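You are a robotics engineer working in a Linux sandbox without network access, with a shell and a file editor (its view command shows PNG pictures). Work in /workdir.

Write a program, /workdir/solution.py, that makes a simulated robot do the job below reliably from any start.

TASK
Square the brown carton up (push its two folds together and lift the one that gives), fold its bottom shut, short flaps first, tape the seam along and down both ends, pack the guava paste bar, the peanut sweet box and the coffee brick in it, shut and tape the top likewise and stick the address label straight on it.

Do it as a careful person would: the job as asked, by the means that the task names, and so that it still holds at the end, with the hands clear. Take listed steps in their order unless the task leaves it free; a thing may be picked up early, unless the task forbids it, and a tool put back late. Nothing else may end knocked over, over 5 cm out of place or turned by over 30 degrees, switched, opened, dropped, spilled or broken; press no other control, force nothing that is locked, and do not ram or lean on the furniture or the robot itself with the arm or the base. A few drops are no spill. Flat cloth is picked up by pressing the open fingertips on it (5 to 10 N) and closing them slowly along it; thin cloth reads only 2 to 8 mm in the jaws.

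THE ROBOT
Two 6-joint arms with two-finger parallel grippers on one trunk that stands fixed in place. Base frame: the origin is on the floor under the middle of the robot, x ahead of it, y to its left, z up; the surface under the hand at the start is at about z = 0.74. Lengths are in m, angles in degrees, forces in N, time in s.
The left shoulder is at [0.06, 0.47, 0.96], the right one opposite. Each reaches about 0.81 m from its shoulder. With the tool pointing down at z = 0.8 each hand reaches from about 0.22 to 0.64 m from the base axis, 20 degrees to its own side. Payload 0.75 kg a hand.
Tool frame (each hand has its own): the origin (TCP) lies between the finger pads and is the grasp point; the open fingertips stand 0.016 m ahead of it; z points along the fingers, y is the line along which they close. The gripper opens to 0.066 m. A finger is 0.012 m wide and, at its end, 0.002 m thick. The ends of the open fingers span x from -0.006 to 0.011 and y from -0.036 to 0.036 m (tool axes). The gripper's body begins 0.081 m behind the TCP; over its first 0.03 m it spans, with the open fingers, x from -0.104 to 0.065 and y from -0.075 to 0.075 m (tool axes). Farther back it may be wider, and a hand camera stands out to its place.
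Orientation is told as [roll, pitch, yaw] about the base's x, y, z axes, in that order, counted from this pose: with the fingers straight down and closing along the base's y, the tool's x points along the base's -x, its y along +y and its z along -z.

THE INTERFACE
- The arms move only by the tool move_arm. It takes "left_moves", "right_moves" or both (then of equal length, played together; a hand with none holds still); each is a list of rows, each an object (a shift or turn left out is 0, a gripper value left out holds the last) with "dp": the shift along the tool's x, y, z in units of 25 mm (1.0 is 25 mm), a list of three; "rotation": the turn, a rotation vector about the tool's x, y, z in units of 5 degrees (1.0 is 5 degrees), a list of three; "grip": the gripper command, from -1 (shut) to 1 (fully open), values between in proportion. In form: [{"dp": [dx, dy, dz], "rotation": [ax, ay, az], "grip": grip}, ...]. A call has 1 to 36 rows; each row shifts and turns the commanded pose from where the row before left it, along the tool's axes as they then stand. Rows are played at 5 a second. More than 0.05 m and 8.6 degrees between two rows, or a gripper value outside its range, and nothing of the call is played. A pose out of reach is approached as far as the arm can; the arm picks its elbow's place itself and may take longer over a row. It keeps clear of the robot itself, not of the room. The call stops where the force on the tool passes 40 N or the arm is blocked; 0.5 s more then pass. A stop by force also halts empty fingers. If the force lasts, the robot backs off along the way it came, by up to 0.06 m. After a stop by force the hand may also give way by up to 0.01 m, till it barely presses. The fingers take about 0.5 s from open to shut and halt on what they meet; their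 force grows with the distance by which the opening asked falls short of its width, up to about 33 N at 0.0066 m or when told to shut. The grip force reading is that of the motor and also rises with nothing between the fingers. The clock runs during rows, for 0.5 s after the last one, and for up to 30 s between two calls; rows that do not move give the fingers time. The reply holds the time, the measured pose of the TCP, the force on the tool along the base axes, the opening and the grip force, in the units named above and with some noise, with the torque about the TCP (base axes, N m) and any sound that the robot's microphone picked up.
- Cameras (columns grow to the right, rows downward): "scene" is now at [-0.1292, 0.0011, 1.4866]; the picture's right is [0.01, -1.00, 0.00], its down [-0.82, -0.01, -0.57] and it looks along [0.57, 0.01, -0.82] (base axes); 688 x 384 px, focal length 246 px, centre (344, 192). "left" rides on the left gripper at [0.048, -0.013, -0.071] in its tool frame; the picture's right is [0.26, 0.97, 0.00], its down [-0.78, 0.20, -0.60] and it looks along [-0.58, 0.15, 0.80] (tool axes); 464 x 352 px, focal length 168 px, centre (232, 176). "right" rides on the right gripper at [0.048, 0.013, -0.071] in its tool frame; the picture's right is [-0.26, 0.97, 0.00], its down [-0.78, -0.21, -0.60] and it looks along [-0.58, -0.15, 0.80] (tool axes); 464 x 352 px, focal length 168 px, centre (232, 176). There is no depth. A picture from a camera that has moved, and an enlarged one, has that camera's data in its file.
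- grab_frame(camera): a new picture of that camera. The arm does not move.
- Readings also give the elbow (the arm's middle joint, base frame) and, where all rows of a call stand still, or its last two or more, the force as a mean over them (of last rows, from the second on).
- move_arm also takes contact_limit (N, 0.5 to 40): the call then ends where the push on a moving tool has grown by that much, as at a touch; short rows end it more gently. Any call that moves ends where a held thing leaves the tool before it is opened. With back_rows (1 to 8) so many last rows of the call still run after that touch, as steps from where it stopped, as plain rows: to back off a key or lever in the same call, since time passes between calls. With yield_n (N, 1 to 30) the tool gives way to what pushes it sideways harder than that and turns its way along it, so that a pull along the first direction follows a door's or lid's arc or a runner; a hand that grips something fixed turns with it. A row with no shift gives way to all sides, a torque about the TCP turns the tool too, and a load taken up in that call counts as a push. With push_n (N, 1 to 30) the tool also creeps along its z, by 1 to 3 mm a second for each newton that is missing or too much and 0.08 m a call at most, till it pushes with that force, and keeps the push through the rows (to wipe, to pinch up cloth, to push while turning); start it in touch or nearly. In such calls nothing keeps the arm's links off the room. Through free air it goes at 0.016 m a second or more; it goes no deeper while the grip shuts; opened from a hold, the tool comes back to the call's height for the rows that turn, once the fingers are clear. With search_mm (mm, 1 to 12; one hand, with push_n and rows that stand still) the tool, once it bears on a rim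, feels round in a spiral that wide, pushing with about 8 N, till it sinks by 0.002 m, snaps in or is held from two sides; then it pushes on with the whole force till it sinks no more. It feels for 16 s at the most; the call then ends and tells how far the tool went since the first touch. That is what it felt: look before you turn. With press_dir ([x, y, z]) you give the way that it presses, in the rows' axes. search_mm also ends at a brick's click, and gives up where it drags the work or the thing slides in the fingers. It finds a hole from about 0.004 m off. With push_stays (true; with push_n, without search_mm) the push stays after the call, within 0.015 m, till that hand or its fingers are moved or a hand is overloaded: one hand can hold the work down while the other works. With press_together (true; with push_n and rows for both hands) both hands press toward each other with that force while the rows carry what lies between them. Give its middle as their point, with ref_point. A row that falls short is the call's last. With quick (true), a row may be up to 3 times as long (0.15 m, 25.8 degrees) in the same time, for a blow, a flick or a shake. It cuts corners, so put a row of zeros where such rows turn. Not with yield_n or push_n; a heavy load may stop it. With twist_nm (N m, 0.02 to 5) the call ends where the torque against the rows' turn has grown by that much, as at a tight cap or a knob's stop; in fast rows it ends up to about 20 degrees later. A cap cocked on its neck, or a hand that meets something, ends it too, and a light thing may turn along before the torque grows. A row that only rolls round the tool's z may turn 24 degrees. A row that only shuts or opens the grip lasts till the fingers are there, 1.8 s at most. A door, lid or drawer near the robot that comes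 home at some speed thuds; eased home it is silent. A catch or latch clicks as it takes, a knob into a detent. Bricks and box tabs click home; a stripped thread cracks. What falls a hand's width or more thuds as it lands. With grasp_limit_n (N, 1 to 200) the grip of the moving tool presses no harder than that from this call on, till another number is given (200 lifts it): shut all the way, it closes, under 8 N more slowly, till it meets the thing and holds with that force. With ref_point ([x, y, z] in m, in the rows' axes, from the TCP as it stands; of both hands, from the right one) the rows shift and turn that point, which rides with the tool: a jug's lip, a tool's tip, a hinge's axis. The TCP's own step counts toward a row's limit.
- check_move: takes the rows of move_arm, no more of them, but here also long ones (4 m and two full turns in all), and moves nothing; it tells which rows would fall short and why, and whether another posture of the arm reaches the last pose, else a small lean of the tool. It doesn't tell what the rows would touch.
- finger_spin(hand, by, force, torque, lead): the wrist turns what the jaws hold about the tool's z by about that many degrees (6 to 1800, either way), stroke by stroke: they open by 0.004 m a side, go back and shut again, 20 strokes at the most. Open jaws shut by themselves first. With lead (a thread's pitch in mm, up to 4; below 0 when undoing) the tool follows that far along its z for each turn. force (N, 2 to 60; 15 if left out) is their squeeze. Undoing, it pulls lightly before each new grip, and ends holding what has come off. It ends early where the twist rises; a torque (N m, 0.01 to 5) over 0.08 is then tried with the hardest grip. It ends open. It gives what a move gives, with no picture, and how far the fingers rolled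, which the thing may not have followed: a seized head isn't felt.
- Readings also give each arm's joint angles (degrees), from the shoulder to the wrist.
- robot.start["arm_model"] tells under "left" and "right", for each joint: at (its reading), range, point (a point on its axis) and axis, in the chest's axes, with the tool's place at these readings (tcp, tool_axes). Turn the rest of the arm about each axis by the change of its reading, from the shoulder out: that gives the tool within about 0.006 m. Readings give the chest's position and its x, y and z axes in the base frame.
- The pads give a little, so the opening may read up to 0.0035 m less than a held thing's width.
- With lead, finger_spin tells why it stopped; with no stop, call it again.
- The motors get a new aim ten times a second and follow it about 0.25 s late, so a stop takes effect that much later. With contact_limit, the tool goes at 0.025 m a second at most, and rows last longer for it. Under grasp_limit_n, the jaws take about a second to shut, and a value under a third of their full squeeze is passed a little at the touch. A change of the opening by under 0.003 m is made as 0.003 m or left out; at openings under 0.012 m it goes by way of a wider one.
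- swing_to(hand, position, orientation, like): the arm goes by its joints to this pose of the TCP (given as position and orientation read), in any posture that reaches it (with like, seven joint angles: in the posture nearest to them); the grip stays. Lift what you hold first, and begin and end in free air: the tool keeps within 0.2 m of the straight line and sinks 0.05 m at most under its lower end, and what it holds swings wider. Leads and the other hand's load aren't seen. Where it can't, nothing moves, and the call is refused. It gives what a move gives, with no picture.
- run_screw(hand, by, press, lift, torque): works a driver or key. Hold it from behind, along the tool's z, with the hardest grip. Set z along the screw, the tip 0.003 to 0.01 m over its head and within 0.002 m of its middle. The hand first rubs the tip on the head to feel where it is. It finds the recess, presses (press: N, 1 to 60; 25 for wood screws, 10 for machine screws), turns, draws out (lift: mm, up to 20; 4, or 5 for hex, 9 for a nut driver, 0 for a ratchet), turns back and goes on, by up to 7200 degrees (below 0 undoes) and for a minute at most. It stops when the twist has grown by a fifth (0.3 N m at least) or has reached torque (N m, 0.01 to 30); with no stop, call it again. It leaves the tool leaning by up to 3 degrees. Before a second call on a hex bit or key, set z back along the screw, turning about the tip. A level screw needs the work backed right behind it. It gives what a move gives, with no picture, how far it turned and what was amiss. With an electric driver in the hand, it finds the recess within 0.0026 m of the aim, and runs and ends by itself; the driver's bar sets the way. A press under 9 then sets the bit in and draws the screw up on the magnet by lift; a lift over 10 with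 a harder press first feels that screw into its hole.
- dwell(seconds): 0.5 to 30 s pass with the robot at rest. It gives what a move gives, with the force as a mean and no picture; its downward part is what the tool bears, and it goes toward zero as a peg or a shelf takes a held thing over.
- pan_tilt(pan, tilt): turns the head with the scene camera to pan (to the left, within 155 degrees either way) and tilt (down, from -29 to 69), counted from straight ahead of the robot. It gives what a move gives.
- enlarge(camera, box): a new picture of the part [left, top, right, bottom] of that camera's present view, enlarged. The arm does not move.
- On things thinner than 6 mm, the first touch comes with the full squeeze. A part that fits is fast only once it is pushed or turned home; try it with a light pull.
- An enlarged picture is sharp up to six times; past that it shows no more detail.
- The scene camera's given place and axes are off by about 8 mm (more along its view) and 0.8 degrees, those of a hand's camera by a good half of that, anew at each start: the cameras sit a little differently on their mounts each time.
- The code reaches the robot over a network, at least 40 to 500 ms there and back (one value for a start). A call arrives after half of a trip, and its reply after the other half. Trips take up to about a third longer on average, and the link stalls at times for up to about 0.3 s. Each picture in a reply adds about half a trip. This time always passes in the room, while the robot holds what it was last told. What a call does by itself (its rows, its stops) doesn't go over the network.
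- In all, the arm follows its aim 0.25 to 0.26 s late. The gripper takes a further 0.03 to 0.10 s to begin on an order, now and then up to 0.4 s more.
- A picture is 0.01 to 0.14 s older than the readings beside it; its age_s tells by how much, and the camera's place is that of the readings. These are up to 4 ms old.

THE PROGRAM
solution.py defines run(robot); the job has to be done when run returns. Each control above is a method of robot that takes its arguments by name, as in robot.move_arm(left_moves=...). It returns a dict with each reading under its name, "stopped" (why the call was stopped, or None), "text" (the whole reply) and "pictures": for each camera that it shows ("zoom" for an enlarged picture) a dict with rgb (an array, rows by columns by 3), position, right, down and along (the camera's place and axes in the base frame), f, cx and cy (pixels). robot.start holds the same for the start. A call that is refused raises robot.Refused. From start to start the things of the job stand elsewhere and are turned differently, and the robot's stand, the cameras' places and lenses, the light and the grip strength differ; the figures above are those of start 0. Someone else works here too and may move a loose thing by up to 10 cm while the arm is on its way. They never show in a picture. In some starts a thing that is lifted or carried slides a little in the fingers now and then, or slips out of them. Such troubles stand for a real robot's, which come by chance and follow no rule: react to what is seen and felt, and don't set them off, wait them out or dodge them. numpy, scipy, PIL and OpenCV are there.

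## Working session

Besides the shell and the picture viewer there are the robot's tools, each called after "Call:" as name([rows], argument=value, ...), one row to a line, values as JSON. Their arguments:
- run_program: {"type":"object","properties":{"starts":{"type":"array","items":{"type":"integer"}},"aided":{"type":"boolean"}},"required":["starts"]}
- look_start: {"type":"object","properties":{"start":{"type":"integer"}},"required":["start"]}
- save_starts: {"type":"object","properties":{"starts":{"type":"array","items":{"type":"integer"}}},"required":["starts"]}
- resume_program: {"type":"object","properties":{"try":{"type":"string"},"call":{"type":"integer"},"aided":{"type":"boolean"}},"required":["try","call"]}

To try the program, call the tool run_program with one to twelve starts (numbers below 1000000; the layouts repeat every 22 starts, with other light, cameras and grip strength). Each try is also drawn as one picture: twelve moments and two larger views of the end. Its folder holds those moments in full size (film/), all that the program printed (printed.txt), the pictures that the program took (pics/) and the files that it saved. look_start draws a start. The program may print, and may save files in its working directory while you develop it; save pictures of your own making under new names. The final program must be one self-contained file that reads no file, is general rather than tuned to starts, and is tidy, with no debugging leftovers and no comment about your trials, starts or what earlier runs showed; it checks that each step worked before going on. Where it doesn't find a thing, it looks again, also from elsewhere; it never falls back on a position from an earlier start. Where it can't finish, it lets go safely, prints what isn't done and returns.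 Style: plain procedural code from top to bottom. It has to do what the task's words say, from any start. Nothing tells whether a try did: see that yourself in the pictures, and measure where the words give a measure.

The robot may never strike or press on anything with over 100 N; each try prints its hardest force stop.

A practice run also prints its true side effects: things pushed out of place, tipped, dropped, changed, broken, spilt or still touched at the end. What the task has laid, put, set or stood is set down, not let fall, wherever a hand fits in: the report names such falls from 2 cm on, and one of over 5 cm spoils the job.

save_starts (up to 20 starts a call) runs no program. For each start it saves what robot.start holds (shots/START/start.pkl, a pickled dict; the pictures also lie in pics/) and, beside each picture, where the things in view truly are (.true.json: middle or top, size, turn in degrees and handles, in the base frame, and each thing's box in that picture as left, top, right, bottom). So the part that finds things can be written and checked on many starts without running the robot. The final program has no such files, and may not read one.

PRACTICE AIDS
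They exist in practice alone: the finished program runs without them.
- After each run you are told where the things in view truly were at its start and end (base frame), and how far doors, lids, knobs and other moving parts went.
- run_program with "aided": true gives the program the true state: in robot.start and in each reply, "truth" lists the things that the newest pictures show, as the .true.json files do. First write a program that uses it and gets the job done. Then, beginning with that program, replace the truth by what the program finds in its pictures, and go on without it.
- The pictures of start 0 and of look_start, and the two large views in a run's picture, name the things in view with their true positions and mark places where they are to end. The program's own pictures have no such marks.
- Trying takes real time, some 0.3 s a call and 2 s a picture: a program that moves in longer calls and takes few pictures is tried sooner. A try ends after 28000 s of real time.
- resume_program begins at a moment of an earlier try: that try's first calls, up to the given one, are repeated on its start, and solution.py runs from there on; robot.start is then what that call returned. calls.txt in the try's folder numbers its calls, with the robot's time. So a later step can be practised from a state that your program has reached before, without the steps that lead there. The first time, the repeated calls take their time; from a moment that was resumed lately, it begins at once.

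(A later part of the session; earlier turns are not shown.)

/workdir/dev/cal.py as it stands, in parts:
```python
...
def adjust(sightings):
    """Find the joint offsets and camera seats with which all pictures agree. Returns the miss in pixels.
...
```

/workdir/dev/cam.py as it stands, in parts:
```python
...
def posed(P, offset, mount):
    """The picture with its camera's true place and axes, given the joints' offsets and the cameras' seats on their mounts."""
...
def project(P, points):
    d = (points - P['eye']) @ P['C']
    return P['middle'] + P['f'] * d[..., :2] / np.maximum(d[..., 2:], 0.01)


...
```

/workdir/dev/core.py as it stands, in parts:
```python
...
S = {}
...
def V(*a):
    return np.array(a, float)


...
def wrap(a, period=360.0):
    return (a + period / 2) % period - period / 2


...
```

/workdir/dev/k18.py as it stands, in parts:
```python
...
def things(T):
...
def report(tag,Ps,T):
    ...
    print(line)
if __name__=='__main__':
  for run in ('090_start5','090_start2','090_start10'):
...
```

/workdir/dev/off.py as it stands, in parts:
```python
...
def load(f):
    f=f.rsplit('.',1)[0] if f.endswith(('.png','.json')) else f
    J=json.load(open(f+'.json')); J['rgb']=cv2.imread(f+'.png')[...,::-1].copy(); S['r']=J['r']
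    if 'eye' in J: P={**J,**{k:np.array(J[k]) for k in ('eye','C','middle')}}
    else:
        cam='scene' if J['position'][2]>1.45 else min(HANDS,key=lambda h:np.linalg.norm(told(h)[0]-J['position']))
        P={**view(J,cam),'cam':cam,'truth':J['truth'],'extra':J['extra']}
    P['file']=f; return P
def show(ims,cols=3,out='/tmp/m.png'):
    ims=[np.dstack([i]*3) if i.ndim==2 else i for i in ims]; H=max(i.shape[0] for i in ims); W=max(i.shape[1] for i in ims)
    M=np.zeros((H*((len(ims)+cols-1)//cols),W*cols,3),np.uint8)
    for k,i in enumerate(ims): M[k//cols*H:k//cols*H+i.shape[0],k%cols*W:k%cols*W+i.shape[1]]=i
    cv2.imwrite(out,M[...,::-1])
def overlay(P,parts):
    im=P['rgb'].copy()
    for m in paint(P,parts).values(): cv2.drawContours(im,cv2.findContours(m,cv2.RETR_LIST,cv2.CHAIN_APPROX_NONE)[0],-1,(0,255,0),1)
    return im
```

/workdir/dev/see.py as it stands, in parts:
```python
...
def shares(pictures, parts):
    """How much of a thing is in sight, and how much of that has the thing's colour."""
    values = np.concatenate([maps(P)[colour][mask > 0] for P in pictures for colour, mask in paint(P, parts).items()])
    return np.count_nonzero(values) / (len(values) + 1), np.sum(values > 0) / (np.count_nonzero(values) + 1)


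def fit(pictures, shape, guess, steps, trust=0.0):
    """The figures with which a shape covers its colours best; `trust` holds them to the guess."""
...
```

Call:
run_program(starts=[5,2,10,4], aided=true)

```text
start 5: the program ran to its end; ended at 80 s after 67 calls; force stops 0; side effects: none; picture: runs/091_start5/film.png
truly, at the start (base frame, m): brown carton middle [0.386, 0.149, 0.742], turned -90.0 degrees; guava paste bar middle [0.328, 0.419, 0.759], turned 126.0 degrees; brown carton inside top [0.342, 0.149, 0.828], turned -90.0 degrees; peanut sweet box middle [0.555, 0.333, 0.759], turned -58.0 degrees; coffee brick middle [0.679, 0.294, 0.761], turned -110.0 degrees; address label middle [0.41, -0.486, 0.815], turned -89.0 degrees; brown carton left wall middle [0.386, 0.184, 0.749], turned to 2.0 degrees (shut 90.0, open 0.0); brown carton left top flap middle [0.476, 0.185, 0.749], turned to 0.0 degrees (shut 90.0, open 0.0); brown carton left bottom flap middle [0.296, 0.184, 0.749], turned to 0.0 degrees (shut 90.0, open 0.0); brown carton back bottom flap middle [0.293, -0.021, 0.752], turned to 0.0 degrees (shut 90.0, open 0.0); brown carton front top flap middle [0.48, 0.149, 0.742], turned to 0.0 degrees (shut 90.0, open 0.0); brown carton back wall middle [0.387, -0.021, 0.752], turned to 178.0 degrees (shut 90.0, open 0.0); brown carton front bottom flap middle [0.293, 0.148, 0.742], turned to 0.0 degrees (shut 90.0, open 0.0); brown carton back top flap middle [0.481, -0.02, 0.752], turned to 0.0 degrees (shut 90.0, open 0.0)
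truly, at the end (base frame, m): brown carton middle [0.386, 0.149, 0.742], turned -90.0 degrees; guava paste bar middle [0.328, 0.419, 0.759], turned 126.0 degrees; brown carton inside top [0.342, 0.149, 0.828], turned -90.0 degrees; peanut sweet box middle [0.555, 0.333, 0.759], turned -58.0 degrees; coffee brick middle [0.679, 0.294, 0.761], turned -110.0 degrees; address label middle [0.41, -0.486, 0.815], turned -89.0 degrees; label feeder middle [0.436, -0.485, 0.777], turned -89.0 degrees; red tape gun middle [0.495, -0.309, 0.769], turned -5.0 degrees
truly, parts that move: brown carton left wall turns from 90 (shut) to 0 (open) degrees: 2 at the start, 2 to 2 on the way, 2 at the end; brown carton left top flap turns from 90 (shut) to 0 (open) degrees: 0 at the start, 0 to 0 on the way, 0 at the end; brown carton left bottom flap turns from 90 (shut) to 0 (open) degrees: 0 at the start, 0 to 0 on the way, 0 at the end; brown carton back bottom flap turns from 90 (shut) to 0 (open) degrees: 0 at the start, 0 to 0 on the way, 0 at the end; brown carton front top flap turns from 90 (shut) to 0 (open) degrees: 0 at the start, 0 to 0 on the way, 0 at the end; brown carton back wall turns from 90 (shut) to 0 (open) degrees: 178 at the start, 178 to 178 on the way, 178 at the end; brown carton front bottom flap turns from 90 (shut) to 0 (open) degrees: 0 at the start, 0 to 0 on the way, 0 at the end; brown carton back top flap turns from 90 (shut) to 0 (open) degrees: 0 at the start, 0 to 0 on the way, 0 at the end

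start 2: the program ran to its end; ended at 97 s after 67 calls; force stops 0; side effects: none; picture: runs/091_start2/film.png
truly, at the start (base frame, m): brown carton middle [0.357, 0.129, 0.742], turned -83.0 degrees; guava paste bar middle [0.324, 0.401, 0.759], turned 149.0 degrees; brown carton inside top [0.313, 0.124, 0.828], turned -83.0 degrees; peanut sweet box middle [0.45, 0.343, 0.759], turned -88.0 degrees; coffee brick middle [0.685, 0.3, 0.761], turned 19.0 degrees; address label middle [0.424, -0.438, 0.815], turned -117.0 degrees; brown carton back wall middle [0.378, -0.039, 0.752], turned to 178.0 degrees (shut 90.0, open 0.0); brown carton back bottom flap middle [0.285, -0.05, 0.752], turned to 0.0 degrees (shut 90.0, open 0.0); brown carton back top flap middle [0.471, -0.028, 0.752], turned to 0.0 degrees (shut 90.0, open 0.0); brown carton front bottom flap middle [0.264, 0.118, 0.742], turned to 0.0 degrees (shut 90.0, open 0.0); brown carton left wall middle [0.353, 0.164, 0.749], turned to 2.0 degrees (shut 90.0, open 0.0); brown carton left bottom flap middle [0.264, 0.153, 0.749], turned to 0.0 degrees (shut 90.0, open 0.0); brown carton front top flap middle [0.451, 0.141, 0.742], turned to 0.0 degrees (shut 90.0, open 0.0); brown carton left top flap middle [0.442, 0.175, 0.749], turned to 0.0 degrees (shut 90.0, open 0.0); red tape gun middle [0.434, -0.256, 0.769], turned -5.0 degrees; leaflet middle [0.74, -0.115, 0.873], turned -94.0 degrees
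truly, at the end (base frame, m): brown carton middle [0.357, 0.129, 0.742], turned -83.0 degrees; guava paste bar middle [0.324, 0.401, 0.759], turned 149.0 degrees; brown carton inside top [0.313, 0.124, 0.828], turned -83.0 degrees; peanut sweet box middle [0.45, 0.343, 0.759], turned -88.0 degrees; coffee brick middle [0.685, 0.3, 0.761], turned 19.0 degrees; address label middle [0.424, -0.438, 0.815], turned -117.0 degrees; label feeder middle [0.447, -0.449, 0.777], turned -117.0 degrees; red tape gun middle [0.434, -0.256, 0.769], turned -5.0 degrees
truly, parts that move: brown carton back wall turns from 90 (shut) to 0 (open) degrees: 178 at the start, 178 to 178 on the way, 178 at the end; brown carton back bottom flap turns from 90 (shut) to 0 (open) degrees: 0 at the start, 0 to 0 on the way, 0 at the end; brown carton back top flap turns from 90 (shut) to 0 (open) degrees: 0 at the start, 0 to 0 on the way, 0 at the end; brown carton front bottom flap turns from 90 (shut) to 0 (open) degrees: 0 at the start, 0 to 0 on the way, 0 at the end; brown carton left wall turns from 90 (shut) to 0 (open) degrees: 2 at the start, 2 to 2 on the way, 2 at the end; brown carton left bottom flap turns from 90 (shut) to 0 (open) degrees: 0 at the start, 0 to 0 on the way, 0 at the end; brown carton front top flap turns from 90 (shut) to 0 (open) degrees: 0 at the start, 0 to 0 on the way, 0 at the end; brown carton left top flap turns from 90 (shut) to 0 (open) degrees: 0 at the start, 0 to 0 on the way, 0 at the end

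start 10: the program ran to its end; ended at 98 s after 67 calls; force stops 0; side effects: none; picture: runs/091_start10/film.png
truly, at the start (base frame, m): brown carton middle [0.367, 0.118, 0.742], turned -64.0 degrees; guava paste bar middle [0.294, 0.388, 0.759], turned 45.0 degrees; brown carton inside top [0.327, 0.099, 0.828], turned -64.0 degrees; peanut sweet box middle [0.406, 0.364, 0.759], turned -98.0 degrees; coffee brick middle [0.606, 0.372, 0.761], turned 27.0 degrees; address label middle [0.601, -0.431, 0.815], turned -90.0 degrees; brown carton back bottom flap middle [0.359, -0.075, 0.752], turned to 0.0 degrees (shut 90.0, open 0.0); brown carton front bottom flap middle [0.283, 0.077, 0.742], turned to 0.0 degrees (shut 90.0, open 0.0); brown carton left bottom flap middle [0.271, 0.11, 0.749], turned to 0.0 degrees (shut 90.0, open 0.0); brown carton back wall middle [0.443, -0.034, 0.752], turned to 178.0 degrees (shut 90.0, open 0.0); brown carton left wall middle [0.351, 0.15, 0.749], turned to 2.0 degrees (shut 90.0, open 0.0); brown carton left top flap middle [0.432, 0.19, 0.749], turned to 0.0 degrees (shut 90.0, open 0.0); brown carton front top flap middle [0.451, 0.16, 0.742], turned to 0.0 degrees (shut 90.0, open 0.0); brown carton back top flap middle [0.527, 0.008, 0.752], turned to 0.0 degrees (shut 90.0, open 0.0); red tape gun middle [0.383, -0.267, 0.769], turned -6.0 degrees
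truly, at the end (base frame, m): brown carton middle [0.367, 0.118, 0.742], turned -64.0 degrees; guava paste bar middle [0.294, 0.388, 0.759], turned 45.0 degrees; brown carton inside top [0.327, 0.099, 0.828], turned -64.0 degrees; peanut sweet box middle [0.406, 0.364, 0.759], turned -98.0 degrees; coffee brick middle [0.606, 0.372, 0.761], turned 27.0 degrees; address label middle [0.601, -0.431, 0.815], turned -90.0 degrees; label feeder middle [0.627, -0.432, 0.777], turned -90.0 degrees; red tape gun middle [0.383, -0.267, 0.769], turned -6.0 degrees
truly, parts that move: brown carton back bottom flap turns from 90 (shut) to 0 (open) degrees: 0 at the start, 0 to 0 on the way, 0 at the end; brown carton front bottom flap turns from 90 (shut) to 0 (open) degrees: 0 at the start, 0 to 0 on the way, 0 at the end; brown carton left bottom flap turns from 90 (shut) to 0 (open) degrees: 0 at the start, 0 to 0 on the way, 0 at the end; brown carton back wall turns from 90 (shut) to 0 (open) degrees: 178 at the start, 178 to 178 on the way, 178 at the end; brown carton left wall turns from 90 (shut) to 0 (open) degrees: 2 at the start, 2 to 2 on the way, 2 at the end; brown carton left top flap turns from 90 (shut) to 0 (open) degrees: 0 at the start, 0 to 0 on the way, 0 at the end; brown carton front top flap turns from 90 (shut) to 0 (open) degrees: 0 at the start, 0 to 0 on the way, 0 at the end; brown carton back top flap turns from 90 (shut) to 0 (open) degrees: 0 at the start, 0 to 0 on the way, 0 at the end

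start 4: the program ran to its end; ended at 84 s after 67 calls; force stops 0; side effects: none; picture: runs/091_start4/film.png
truly, at the start (base frame, m): guava paste bar middle [0.325, 0.411, 0.759], turned 55.0 degrees; brown carton inside top [0.389, 0.145, 0.828], turned -94.0 degrees; peanut sweet box middle [0.444, 0.364, 0.759], turned -106.0 degrees; coffee brick middle [0.563, 0.363, 0.761], turned 105.0 degrees; address label middle [0.525, -0.43, 0.815], turned -90.0 degrees; brown carton back bottom flap middle [0.329, -0.021, 0.752], turned to 0.0 degrees (shut 90.0, open 0.0); brown carton back wall middle [0.422, -0.027, 0.752], turned to 178.0 degrees (shut 90.0, open 0.0); brown carton front bottom flap middle [0.34, 0.148, 0.742], turned to 0.0 degrees (shut 90.0, open 0.0); brown carton left bottom flap middle [0.346, 0.183, 0.749], turned to 0.0 degrees (shut 90.0, open 0.0); brown carton left wall middle [0.435, 0.177, 0.749], turned to 2.0 degrees (shut 90.0, open 0.0); brown carton back top flap middle [0.516, -0.033, 0.752], turned to 0.0 degrees (shut 90.0, open 0.0); brown carton left top flap middle [0.525, 0.172, 0.749], turned to 0.0 degrees (shut 90.0, open 0.0); red tape gun middle [0.449, -0.276, 0.769], turned 2.0 degrees; brown carton front top flap middle [0.527, 0.136, 0.742], turned to 0.0 degrees (shut 90.0, open 0.0)
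truly, at the end (base frame, m): brown carton middle [0.433, 0.142, 0.742], turned -94.0 degrees; guava paste bar middle [0.325, 0.411, 0.759], turned 55.0 degrees; brown carton inside top [0.389, 0.145, 0.828], turned -94.0 degrees; peanut sweet box middle [0.444, 0.364, 0.759], turned -106.0 degrees; coffee brick middle [0.563, 0.363, 0.761], turned 105.0 degrees; address label middle [0.525, -0.43, 0.815], turned -90.0 degrees; label feeder middle [0.551, -0.43, 0.777], turned -90.0 degrees; red tape gun middle [0.449, -0.276, 0.769], turned 2.0 degrees
truly, parts that move: brown carton back bottom flap turns from 90 (shut) to 0 (open) degrees: 0 at the start, 0 to 0 on the way, 0 at the end; brown carton back wall turns from 90 (shut) to 0 (open) degrees: 178 at the start, 178 to 178 on the way, 178 at the end; brown carton front bottom flap turns from 90 (shut) to 0 (open) degrees: 0 at the start, 0 to 0 on the way, 0 at the end; brown carton left bottom flap turns from 90 (shut) to 0 (open) degrees: 0 at the start, 0 to 0 on the way, 0 at the end; brown carton left wall turns from 90 (shut) to 0 (open) degrees: 2 at the start, 2 to 2 on the way, 2 at the end; brown carton back top flap turns from 90 (shut) to 0 (open) degrees: 0 at the start, 0 to 0 on the way, 0 at the end; brown carton left top flap turns from 90 (shut) to 0 (open) degrees: 0 at the start, 0 to 0 on the way, 0 at the end; brown carton front top flap turns from 90 (shut) to 0 (open) degrees: 0 at the start, 0 to 0 on the way, 0 at the end
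```

```bash
cd /workdir/dev && cat > k19.py <<'EOF'
exec(open('k18.py').read().split("if __name__")[0])
ims=[]
for run in ('091_start5','091_start2','091_start10','091_start4'):
    D=pickle.load(open(f'../runs/{run}/cal.pkl','rb')); print(run,adjust(D['s'])); print(S['offset'])
    re=lambda P:posed(P,S['offset'],S['mount'])
    report('scene',[re(P) for P in D['scene']],D['T'])
    for P in map(re,D['hand']):
        line=P['told'][0]; parts=[]
        for k,(shape,yaws,side,g,per) in things(D['T']).items():
            u=project(P,np.vstack([p for c,p in shape(*g)])); inside=((u>0)&(u<[464,352])).all(1).mean()
            a,b=shares([P],shape(*g))
            if a>0.5 and b>0.7 and inside>0.7: x=fit([P],shape,g,V(.005,.005,3)); parts+=shape(*x); line+=' |%s %3.0f %3.0f %4.1f (%2.0f %2.0f %d)'%(k[:3],*(1000*(x-g)[:2]),wrap(x[2]-g[2],per),*(100*V(*shares([P],shape(*x)))),100*inside)
        print('   ',line); ims.append(overlay(P,parts))
show(ims[:8],4)
EOF
python3 k19.py
```

```text
091_start5 0.09971078991215354
{'left': array([ 1.46, -0.26,  0.24, -2.6 ,  0.38,  1.37]), 'right': array([-1.09,  0.14, -0.34,  4.13, -0.64, -2.26])}
scene |car  -0   3  1.0 (99 97) |gua  -2   0  1.5 (99 93) |pea   0   2 -0.2 (98 91) |cof   0   6 -1.1 (98 89) |gun   5   3 -0.2 (100 97) |lab   7   3  0.3 (99 99)
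    left |car  -2   6  0.6 (99 97 75) |gua   1   3  0.6 (100 84 100) |cof   2   9 -4.0 (100 81 100)
    left |gua   2   2  0.3 (99 87 100) |pea   3  -6  1.3 (96 72 100) |cof  -3  -1  5.1 (93 86 100)
    left
    left |gua   1   2  0.7 (100 91 100)
    right |gun   4   3 -1.5 (79 91 100) |lab   5   3 -2.0 (100 99 100)
    right |gun   4   4 -0.4 (95 87 100) |lab   5   2 -0.8 (99 100 100)
    right |gun   4   3 -1.4 (100 93 94) |lab   5   4  0.3 (100 100 75)
    right |gun   9   1 -2.1 (52 93 100) |lab   5   3 -2.0 (85 99 100)
091_start2 0.09031253698967709
{'left': array([-0.5 ,  0.28,  0.05,  2.19,  0.64,  3.56]), 'right': array([ 0.02,  0.43, -0.31,  0.56,  0.33, -0.23])}
scene |car  -6   1  0.6 (98 98) |gua  -6   0  0.5 (98 95) |pea  -5  -0  0.5 (97 92) |cof  -6   2  0.2 (89 94) |gun  -3   1 -0.0 (100 98) |lab  -1   2  0.4 (96 100)
    left |gua  -3  -1 -2.1 (97 89 100) |cof  -4   6  3.8 (91 79 100)
    left |gua  -2   4  0.8 (98 93 100) |pea   4  -1  1.4 (97 79 100) |cof  -1   4 -4.3 (100 80 100)
    left |pea   0   7  0.2 (95 94 100)
    left |gua  -3   5  0.7 (95 92 100)
    right |gun  -0   3  0.2 (96 92 100) |lab  -1   3  0.1 (100 99 100)
    right |gun   0   0 -0.6 (84 94 100) |lab  -1   3  0.3 (100 100 100)
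    right |gun  -0  -2  1.0 (100 95 83)
    right |gun  -0  -1 -1.0 (83 97 100)
091_start10 0.10988367576296812
{'left': array([-0.66,  0.16, -0.22,  0.63, -1.99,  4.51]), 'right': array([-0.39, -0.14,  0.48, -0.07, -1.  , -1.86])}
scene |car   4  -4  0.8 (97 99) |gua   7  -4 -0.6 (100 97) |pea   6  -4 -1.4 (97 93) |cof   9  -3 -0.9 (93 97) |gun   2  -2 -0.9 (100 98) |lab   0  -3 -0.8 (99 99)
    left |car   6  -4  0.1 (93 98 87) |gua  10  -4  2.0 (96 92 100)
    left |gua  10  -2 -0.7 (99 95 87) |pea  12  -1 -3.3 (97 78 100) |cof   7  -3 -4.7 (100 80 100)
    left |pea   9   2 -5.6 (96 95 75) |cof  10  -6 -1.5 (84 85 100)
    left |gua   8  -0 -0.3 (96 91 100) |pea  15  -1 -1.5 (80 88 100)
    right |car   3  -3  0.2 (97 99 75) |gun   2  -1 -0.0 (100 91 100)
    right |gun   3  -4 -1.1 (100 93 94) |lab   0  -4  1.4 (100 100 100)
    right |lab  -1  -4 -1.4 (100 100 100)
    right |gun   2  -5 -1.2 (100 95 94) |lab   1  -6 -0.5 (85 99 100)
091_start4 0.07582872544704941
{'left': array([ 0.89, -0.32,  0.13, -1.88,  1.37, -1.69]), 'right': array([-1.45, -0.24, -0.19,  4.55,  1.5 ,  2.37])}
scene |car  -3   2  1.1 (98 99) |gua  -4   0 -0.3 (98 90) |pea  -4   1 -0.2 (97 93) |cof  -3   2  0.4 (93 96) |gun   0   1 -0.2 (100 98) |lab   2   0  0.0 (99 100)
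    left |car  -3   3  0.2 (94 98 87) |gua  -3   1  1.8 (97 91 100)
    left |gua  -4   2  1.6 (100 94 100) |pea   3   3 -2.9 (97 76 100) |cof  -2   4  0.3 (100 91 100)
    left |pea  -1   3 -0.0 (98 92 75) |cof  -0  -0  1.4 (92 94 100)
    left |gua  -3   2  1.6 (98 84 100)
    right |car  -1   2 -0.5 (92 99 75) |gun  -2   2 -0.2 (91 94 100)
    right |gun  -3   2 -0.7 (84 95 100) |lab  -1   2  0.3 (100 100 100)
    right |gun  -2  -0  3.3 (100 97 94) |lab  -3   2  0.3 (100 100 100)
    right |gun  -2   3 -0.2 (69 97 100)
```

View /tmp/m.png

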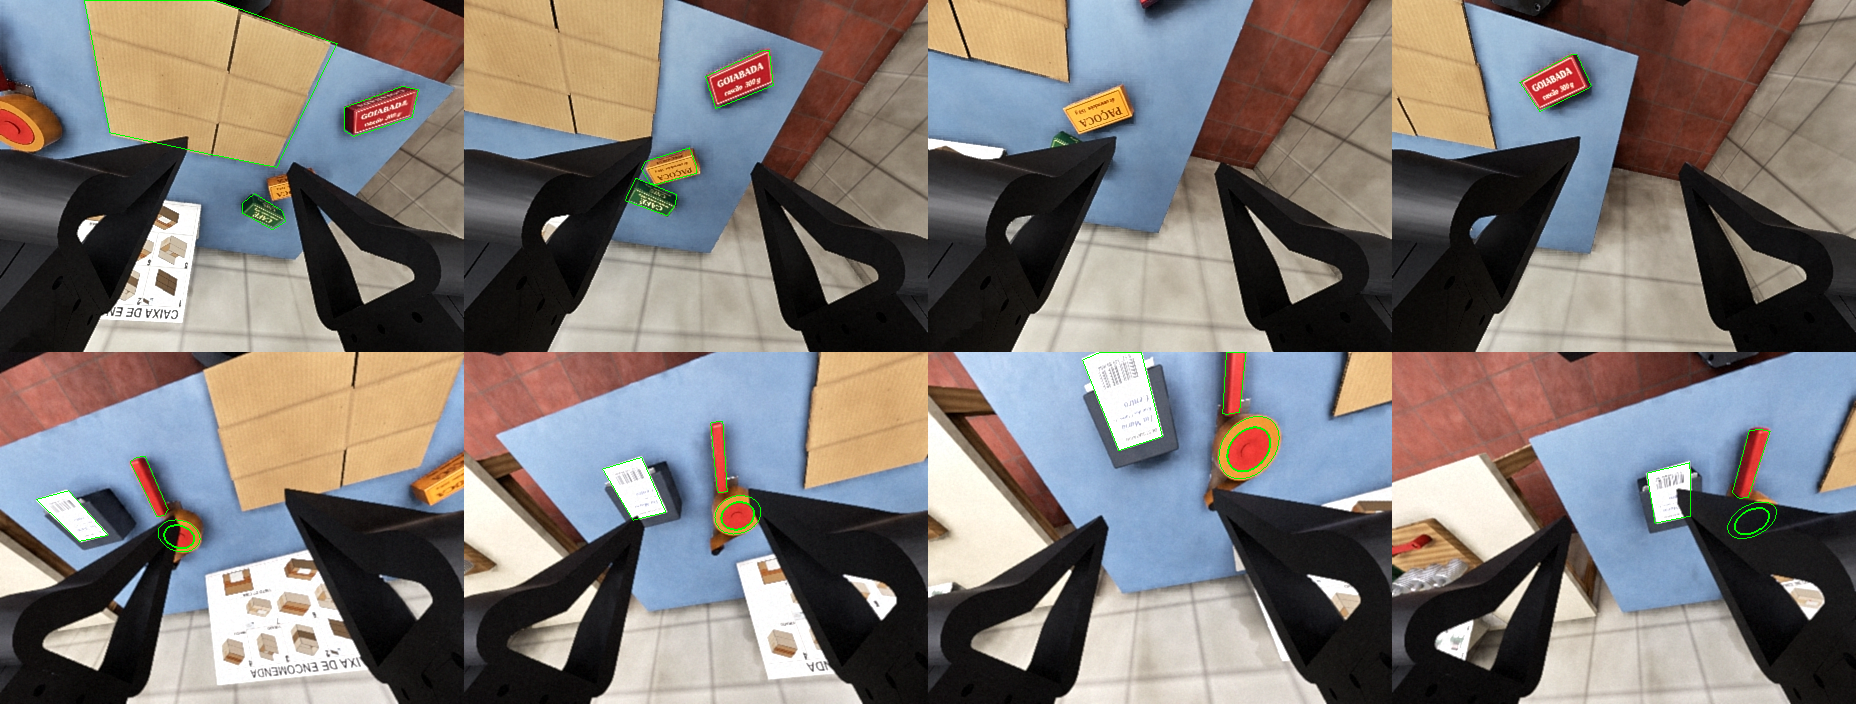

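```bash
cd /workdir/dev && ls -la
```

```text
total 256
drwxr-xr-x 3 agent agent  4096 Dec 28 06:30 .
drwxr-xr-x 8 agent agent  4096 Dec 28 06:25 ..
-rw-r--r-- 1 agent agent  5059 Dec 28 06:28 cal.py
-rw-r--r-- 1 agent agent   545 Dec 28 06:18 cal_start4.pkl
-rw-r--r-- 1 agent agent   545 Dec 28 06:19 cal_start5.pkl
-rw-r--r-- 1 agent agent  2125 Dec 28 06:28 cam.py
-rw-r--r-- 1 agent agent 12638 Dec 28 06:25 core.py
-rw-r--r-- 1 agent agent  7215 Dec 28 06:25 dbg.py
-rw-r--r-- 1 agent agent  1710 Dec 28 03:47 dry.py
-rw-r--r-- 1 agent agent  1671 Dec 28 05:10 e30.py
-rw-r--r-- 1 agent agent   182 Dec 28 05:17 e31.py
-rw-r--r-- 1 agent agent   406 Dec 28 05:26 e32.py
-rw-r--r-- 1 agent agent   289 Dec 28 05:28 e33.py
-rw-r--r-- 1 agent agent   611 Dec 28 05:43 e34.py
-rw-r--r-- 1 agent agent   477 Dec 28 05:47 e35.py
-rw-r--r-- 1 agent agent   600 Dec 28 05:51 e36.py
-rw-r--r-- 1 agent agent  1185 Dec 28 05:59 e37.py
-rw-r--r-- 1 agent agent   890 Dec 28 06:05 e38.py
-rw-r--r-- 1 agent agent   964 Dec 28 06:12 e39.py
-rw-r--r-- 1 agent agent    33 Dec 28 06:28 e40.py
-rw-r--r-- 1 agent agent  5536 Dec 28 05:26 flap.py
-rw-r--r-- 1 agent agent  1851 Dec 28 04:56 flip.py
-rw-r--r-- 1 agent agent   810 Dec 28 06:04 g5.py
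-rw-r--r-- 1 agent agent  1090 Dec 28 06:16 k10.py
-rw-r--r-- 1 agent agent  1410 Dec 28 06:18 k11.py
-rw-r--r-- 1 agent agent  1117 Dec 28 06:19 k12.py
-rw-r--r-- 1 agent agent  1155 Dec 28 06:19 k13.py
-rw-r--r-- 1 agent agent  2367 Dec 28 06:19 k14.py
-rw-r--r-- 1 agent agent   830 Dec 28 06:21 k15.py
-rw-r--r-- 1 agent agent  1153 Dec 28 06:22 k16.py
-rw-r--r-- 1 agent agent  2309 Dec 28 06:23 k17.py
-rw-r--r-- 1 agent agent  1534 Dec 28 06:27 k18.py
-rw-r--r-- 1 agent agent   917 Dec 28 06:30 k19.py
-rw-r--r-- 1 agent agent   597 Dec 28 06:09 k5.py
-rw-r--r-- 1 agent agent  1119 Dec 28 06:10 k6.py
-rw-r--r-- 1 agent agent  2836 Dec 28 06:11 k7.py
-rw-r--r-- 1 agent agent  3463 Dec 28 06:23 k7b.py
-rw-r--r-- 1 agent agent  2585 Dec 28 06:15 k8.py
-rw-r--r-- 1 agent agent  2223 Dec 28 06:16 k9.py
-rwxr-xr-x 1 agent agent   343 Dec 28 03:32 last.sh
-rw-r--r-- 1 agent agent   719 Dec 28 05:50 look.py
-rwxr-xr-x 1 agent agent   139 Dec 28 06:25 mk.sh
-rw-r--r-- 1 agent agent   643 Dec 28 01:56 mont.py
-rw-r--r-- 1 agent agent  1349 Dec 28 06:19 off.py
drwxr-xr-x 2 agent agent  4096 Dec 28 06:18 old
-rw-r--r-- 1 agent agent  3333 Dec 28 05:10 pack.py
-rw-r--r-- 1 agent agent  1209 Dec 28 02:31 rect.py
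-rw-r--r-- 1 agent agent  3749 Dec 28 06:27 see.py
-rw-r--r-- 1 agent agent  3422 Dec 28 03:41 sq.py
-rw-r--r-- 1 agent agent  4504 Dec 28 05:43 tape.py
-rw-r--r-- 1 agent agent  1749 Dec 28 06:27 things.py
-rw-r--r-- 1 agent agent   200 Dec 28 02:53 tr.py
-rw-r--r-- 1 agent agent  2300 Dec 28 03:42 turn.py
```

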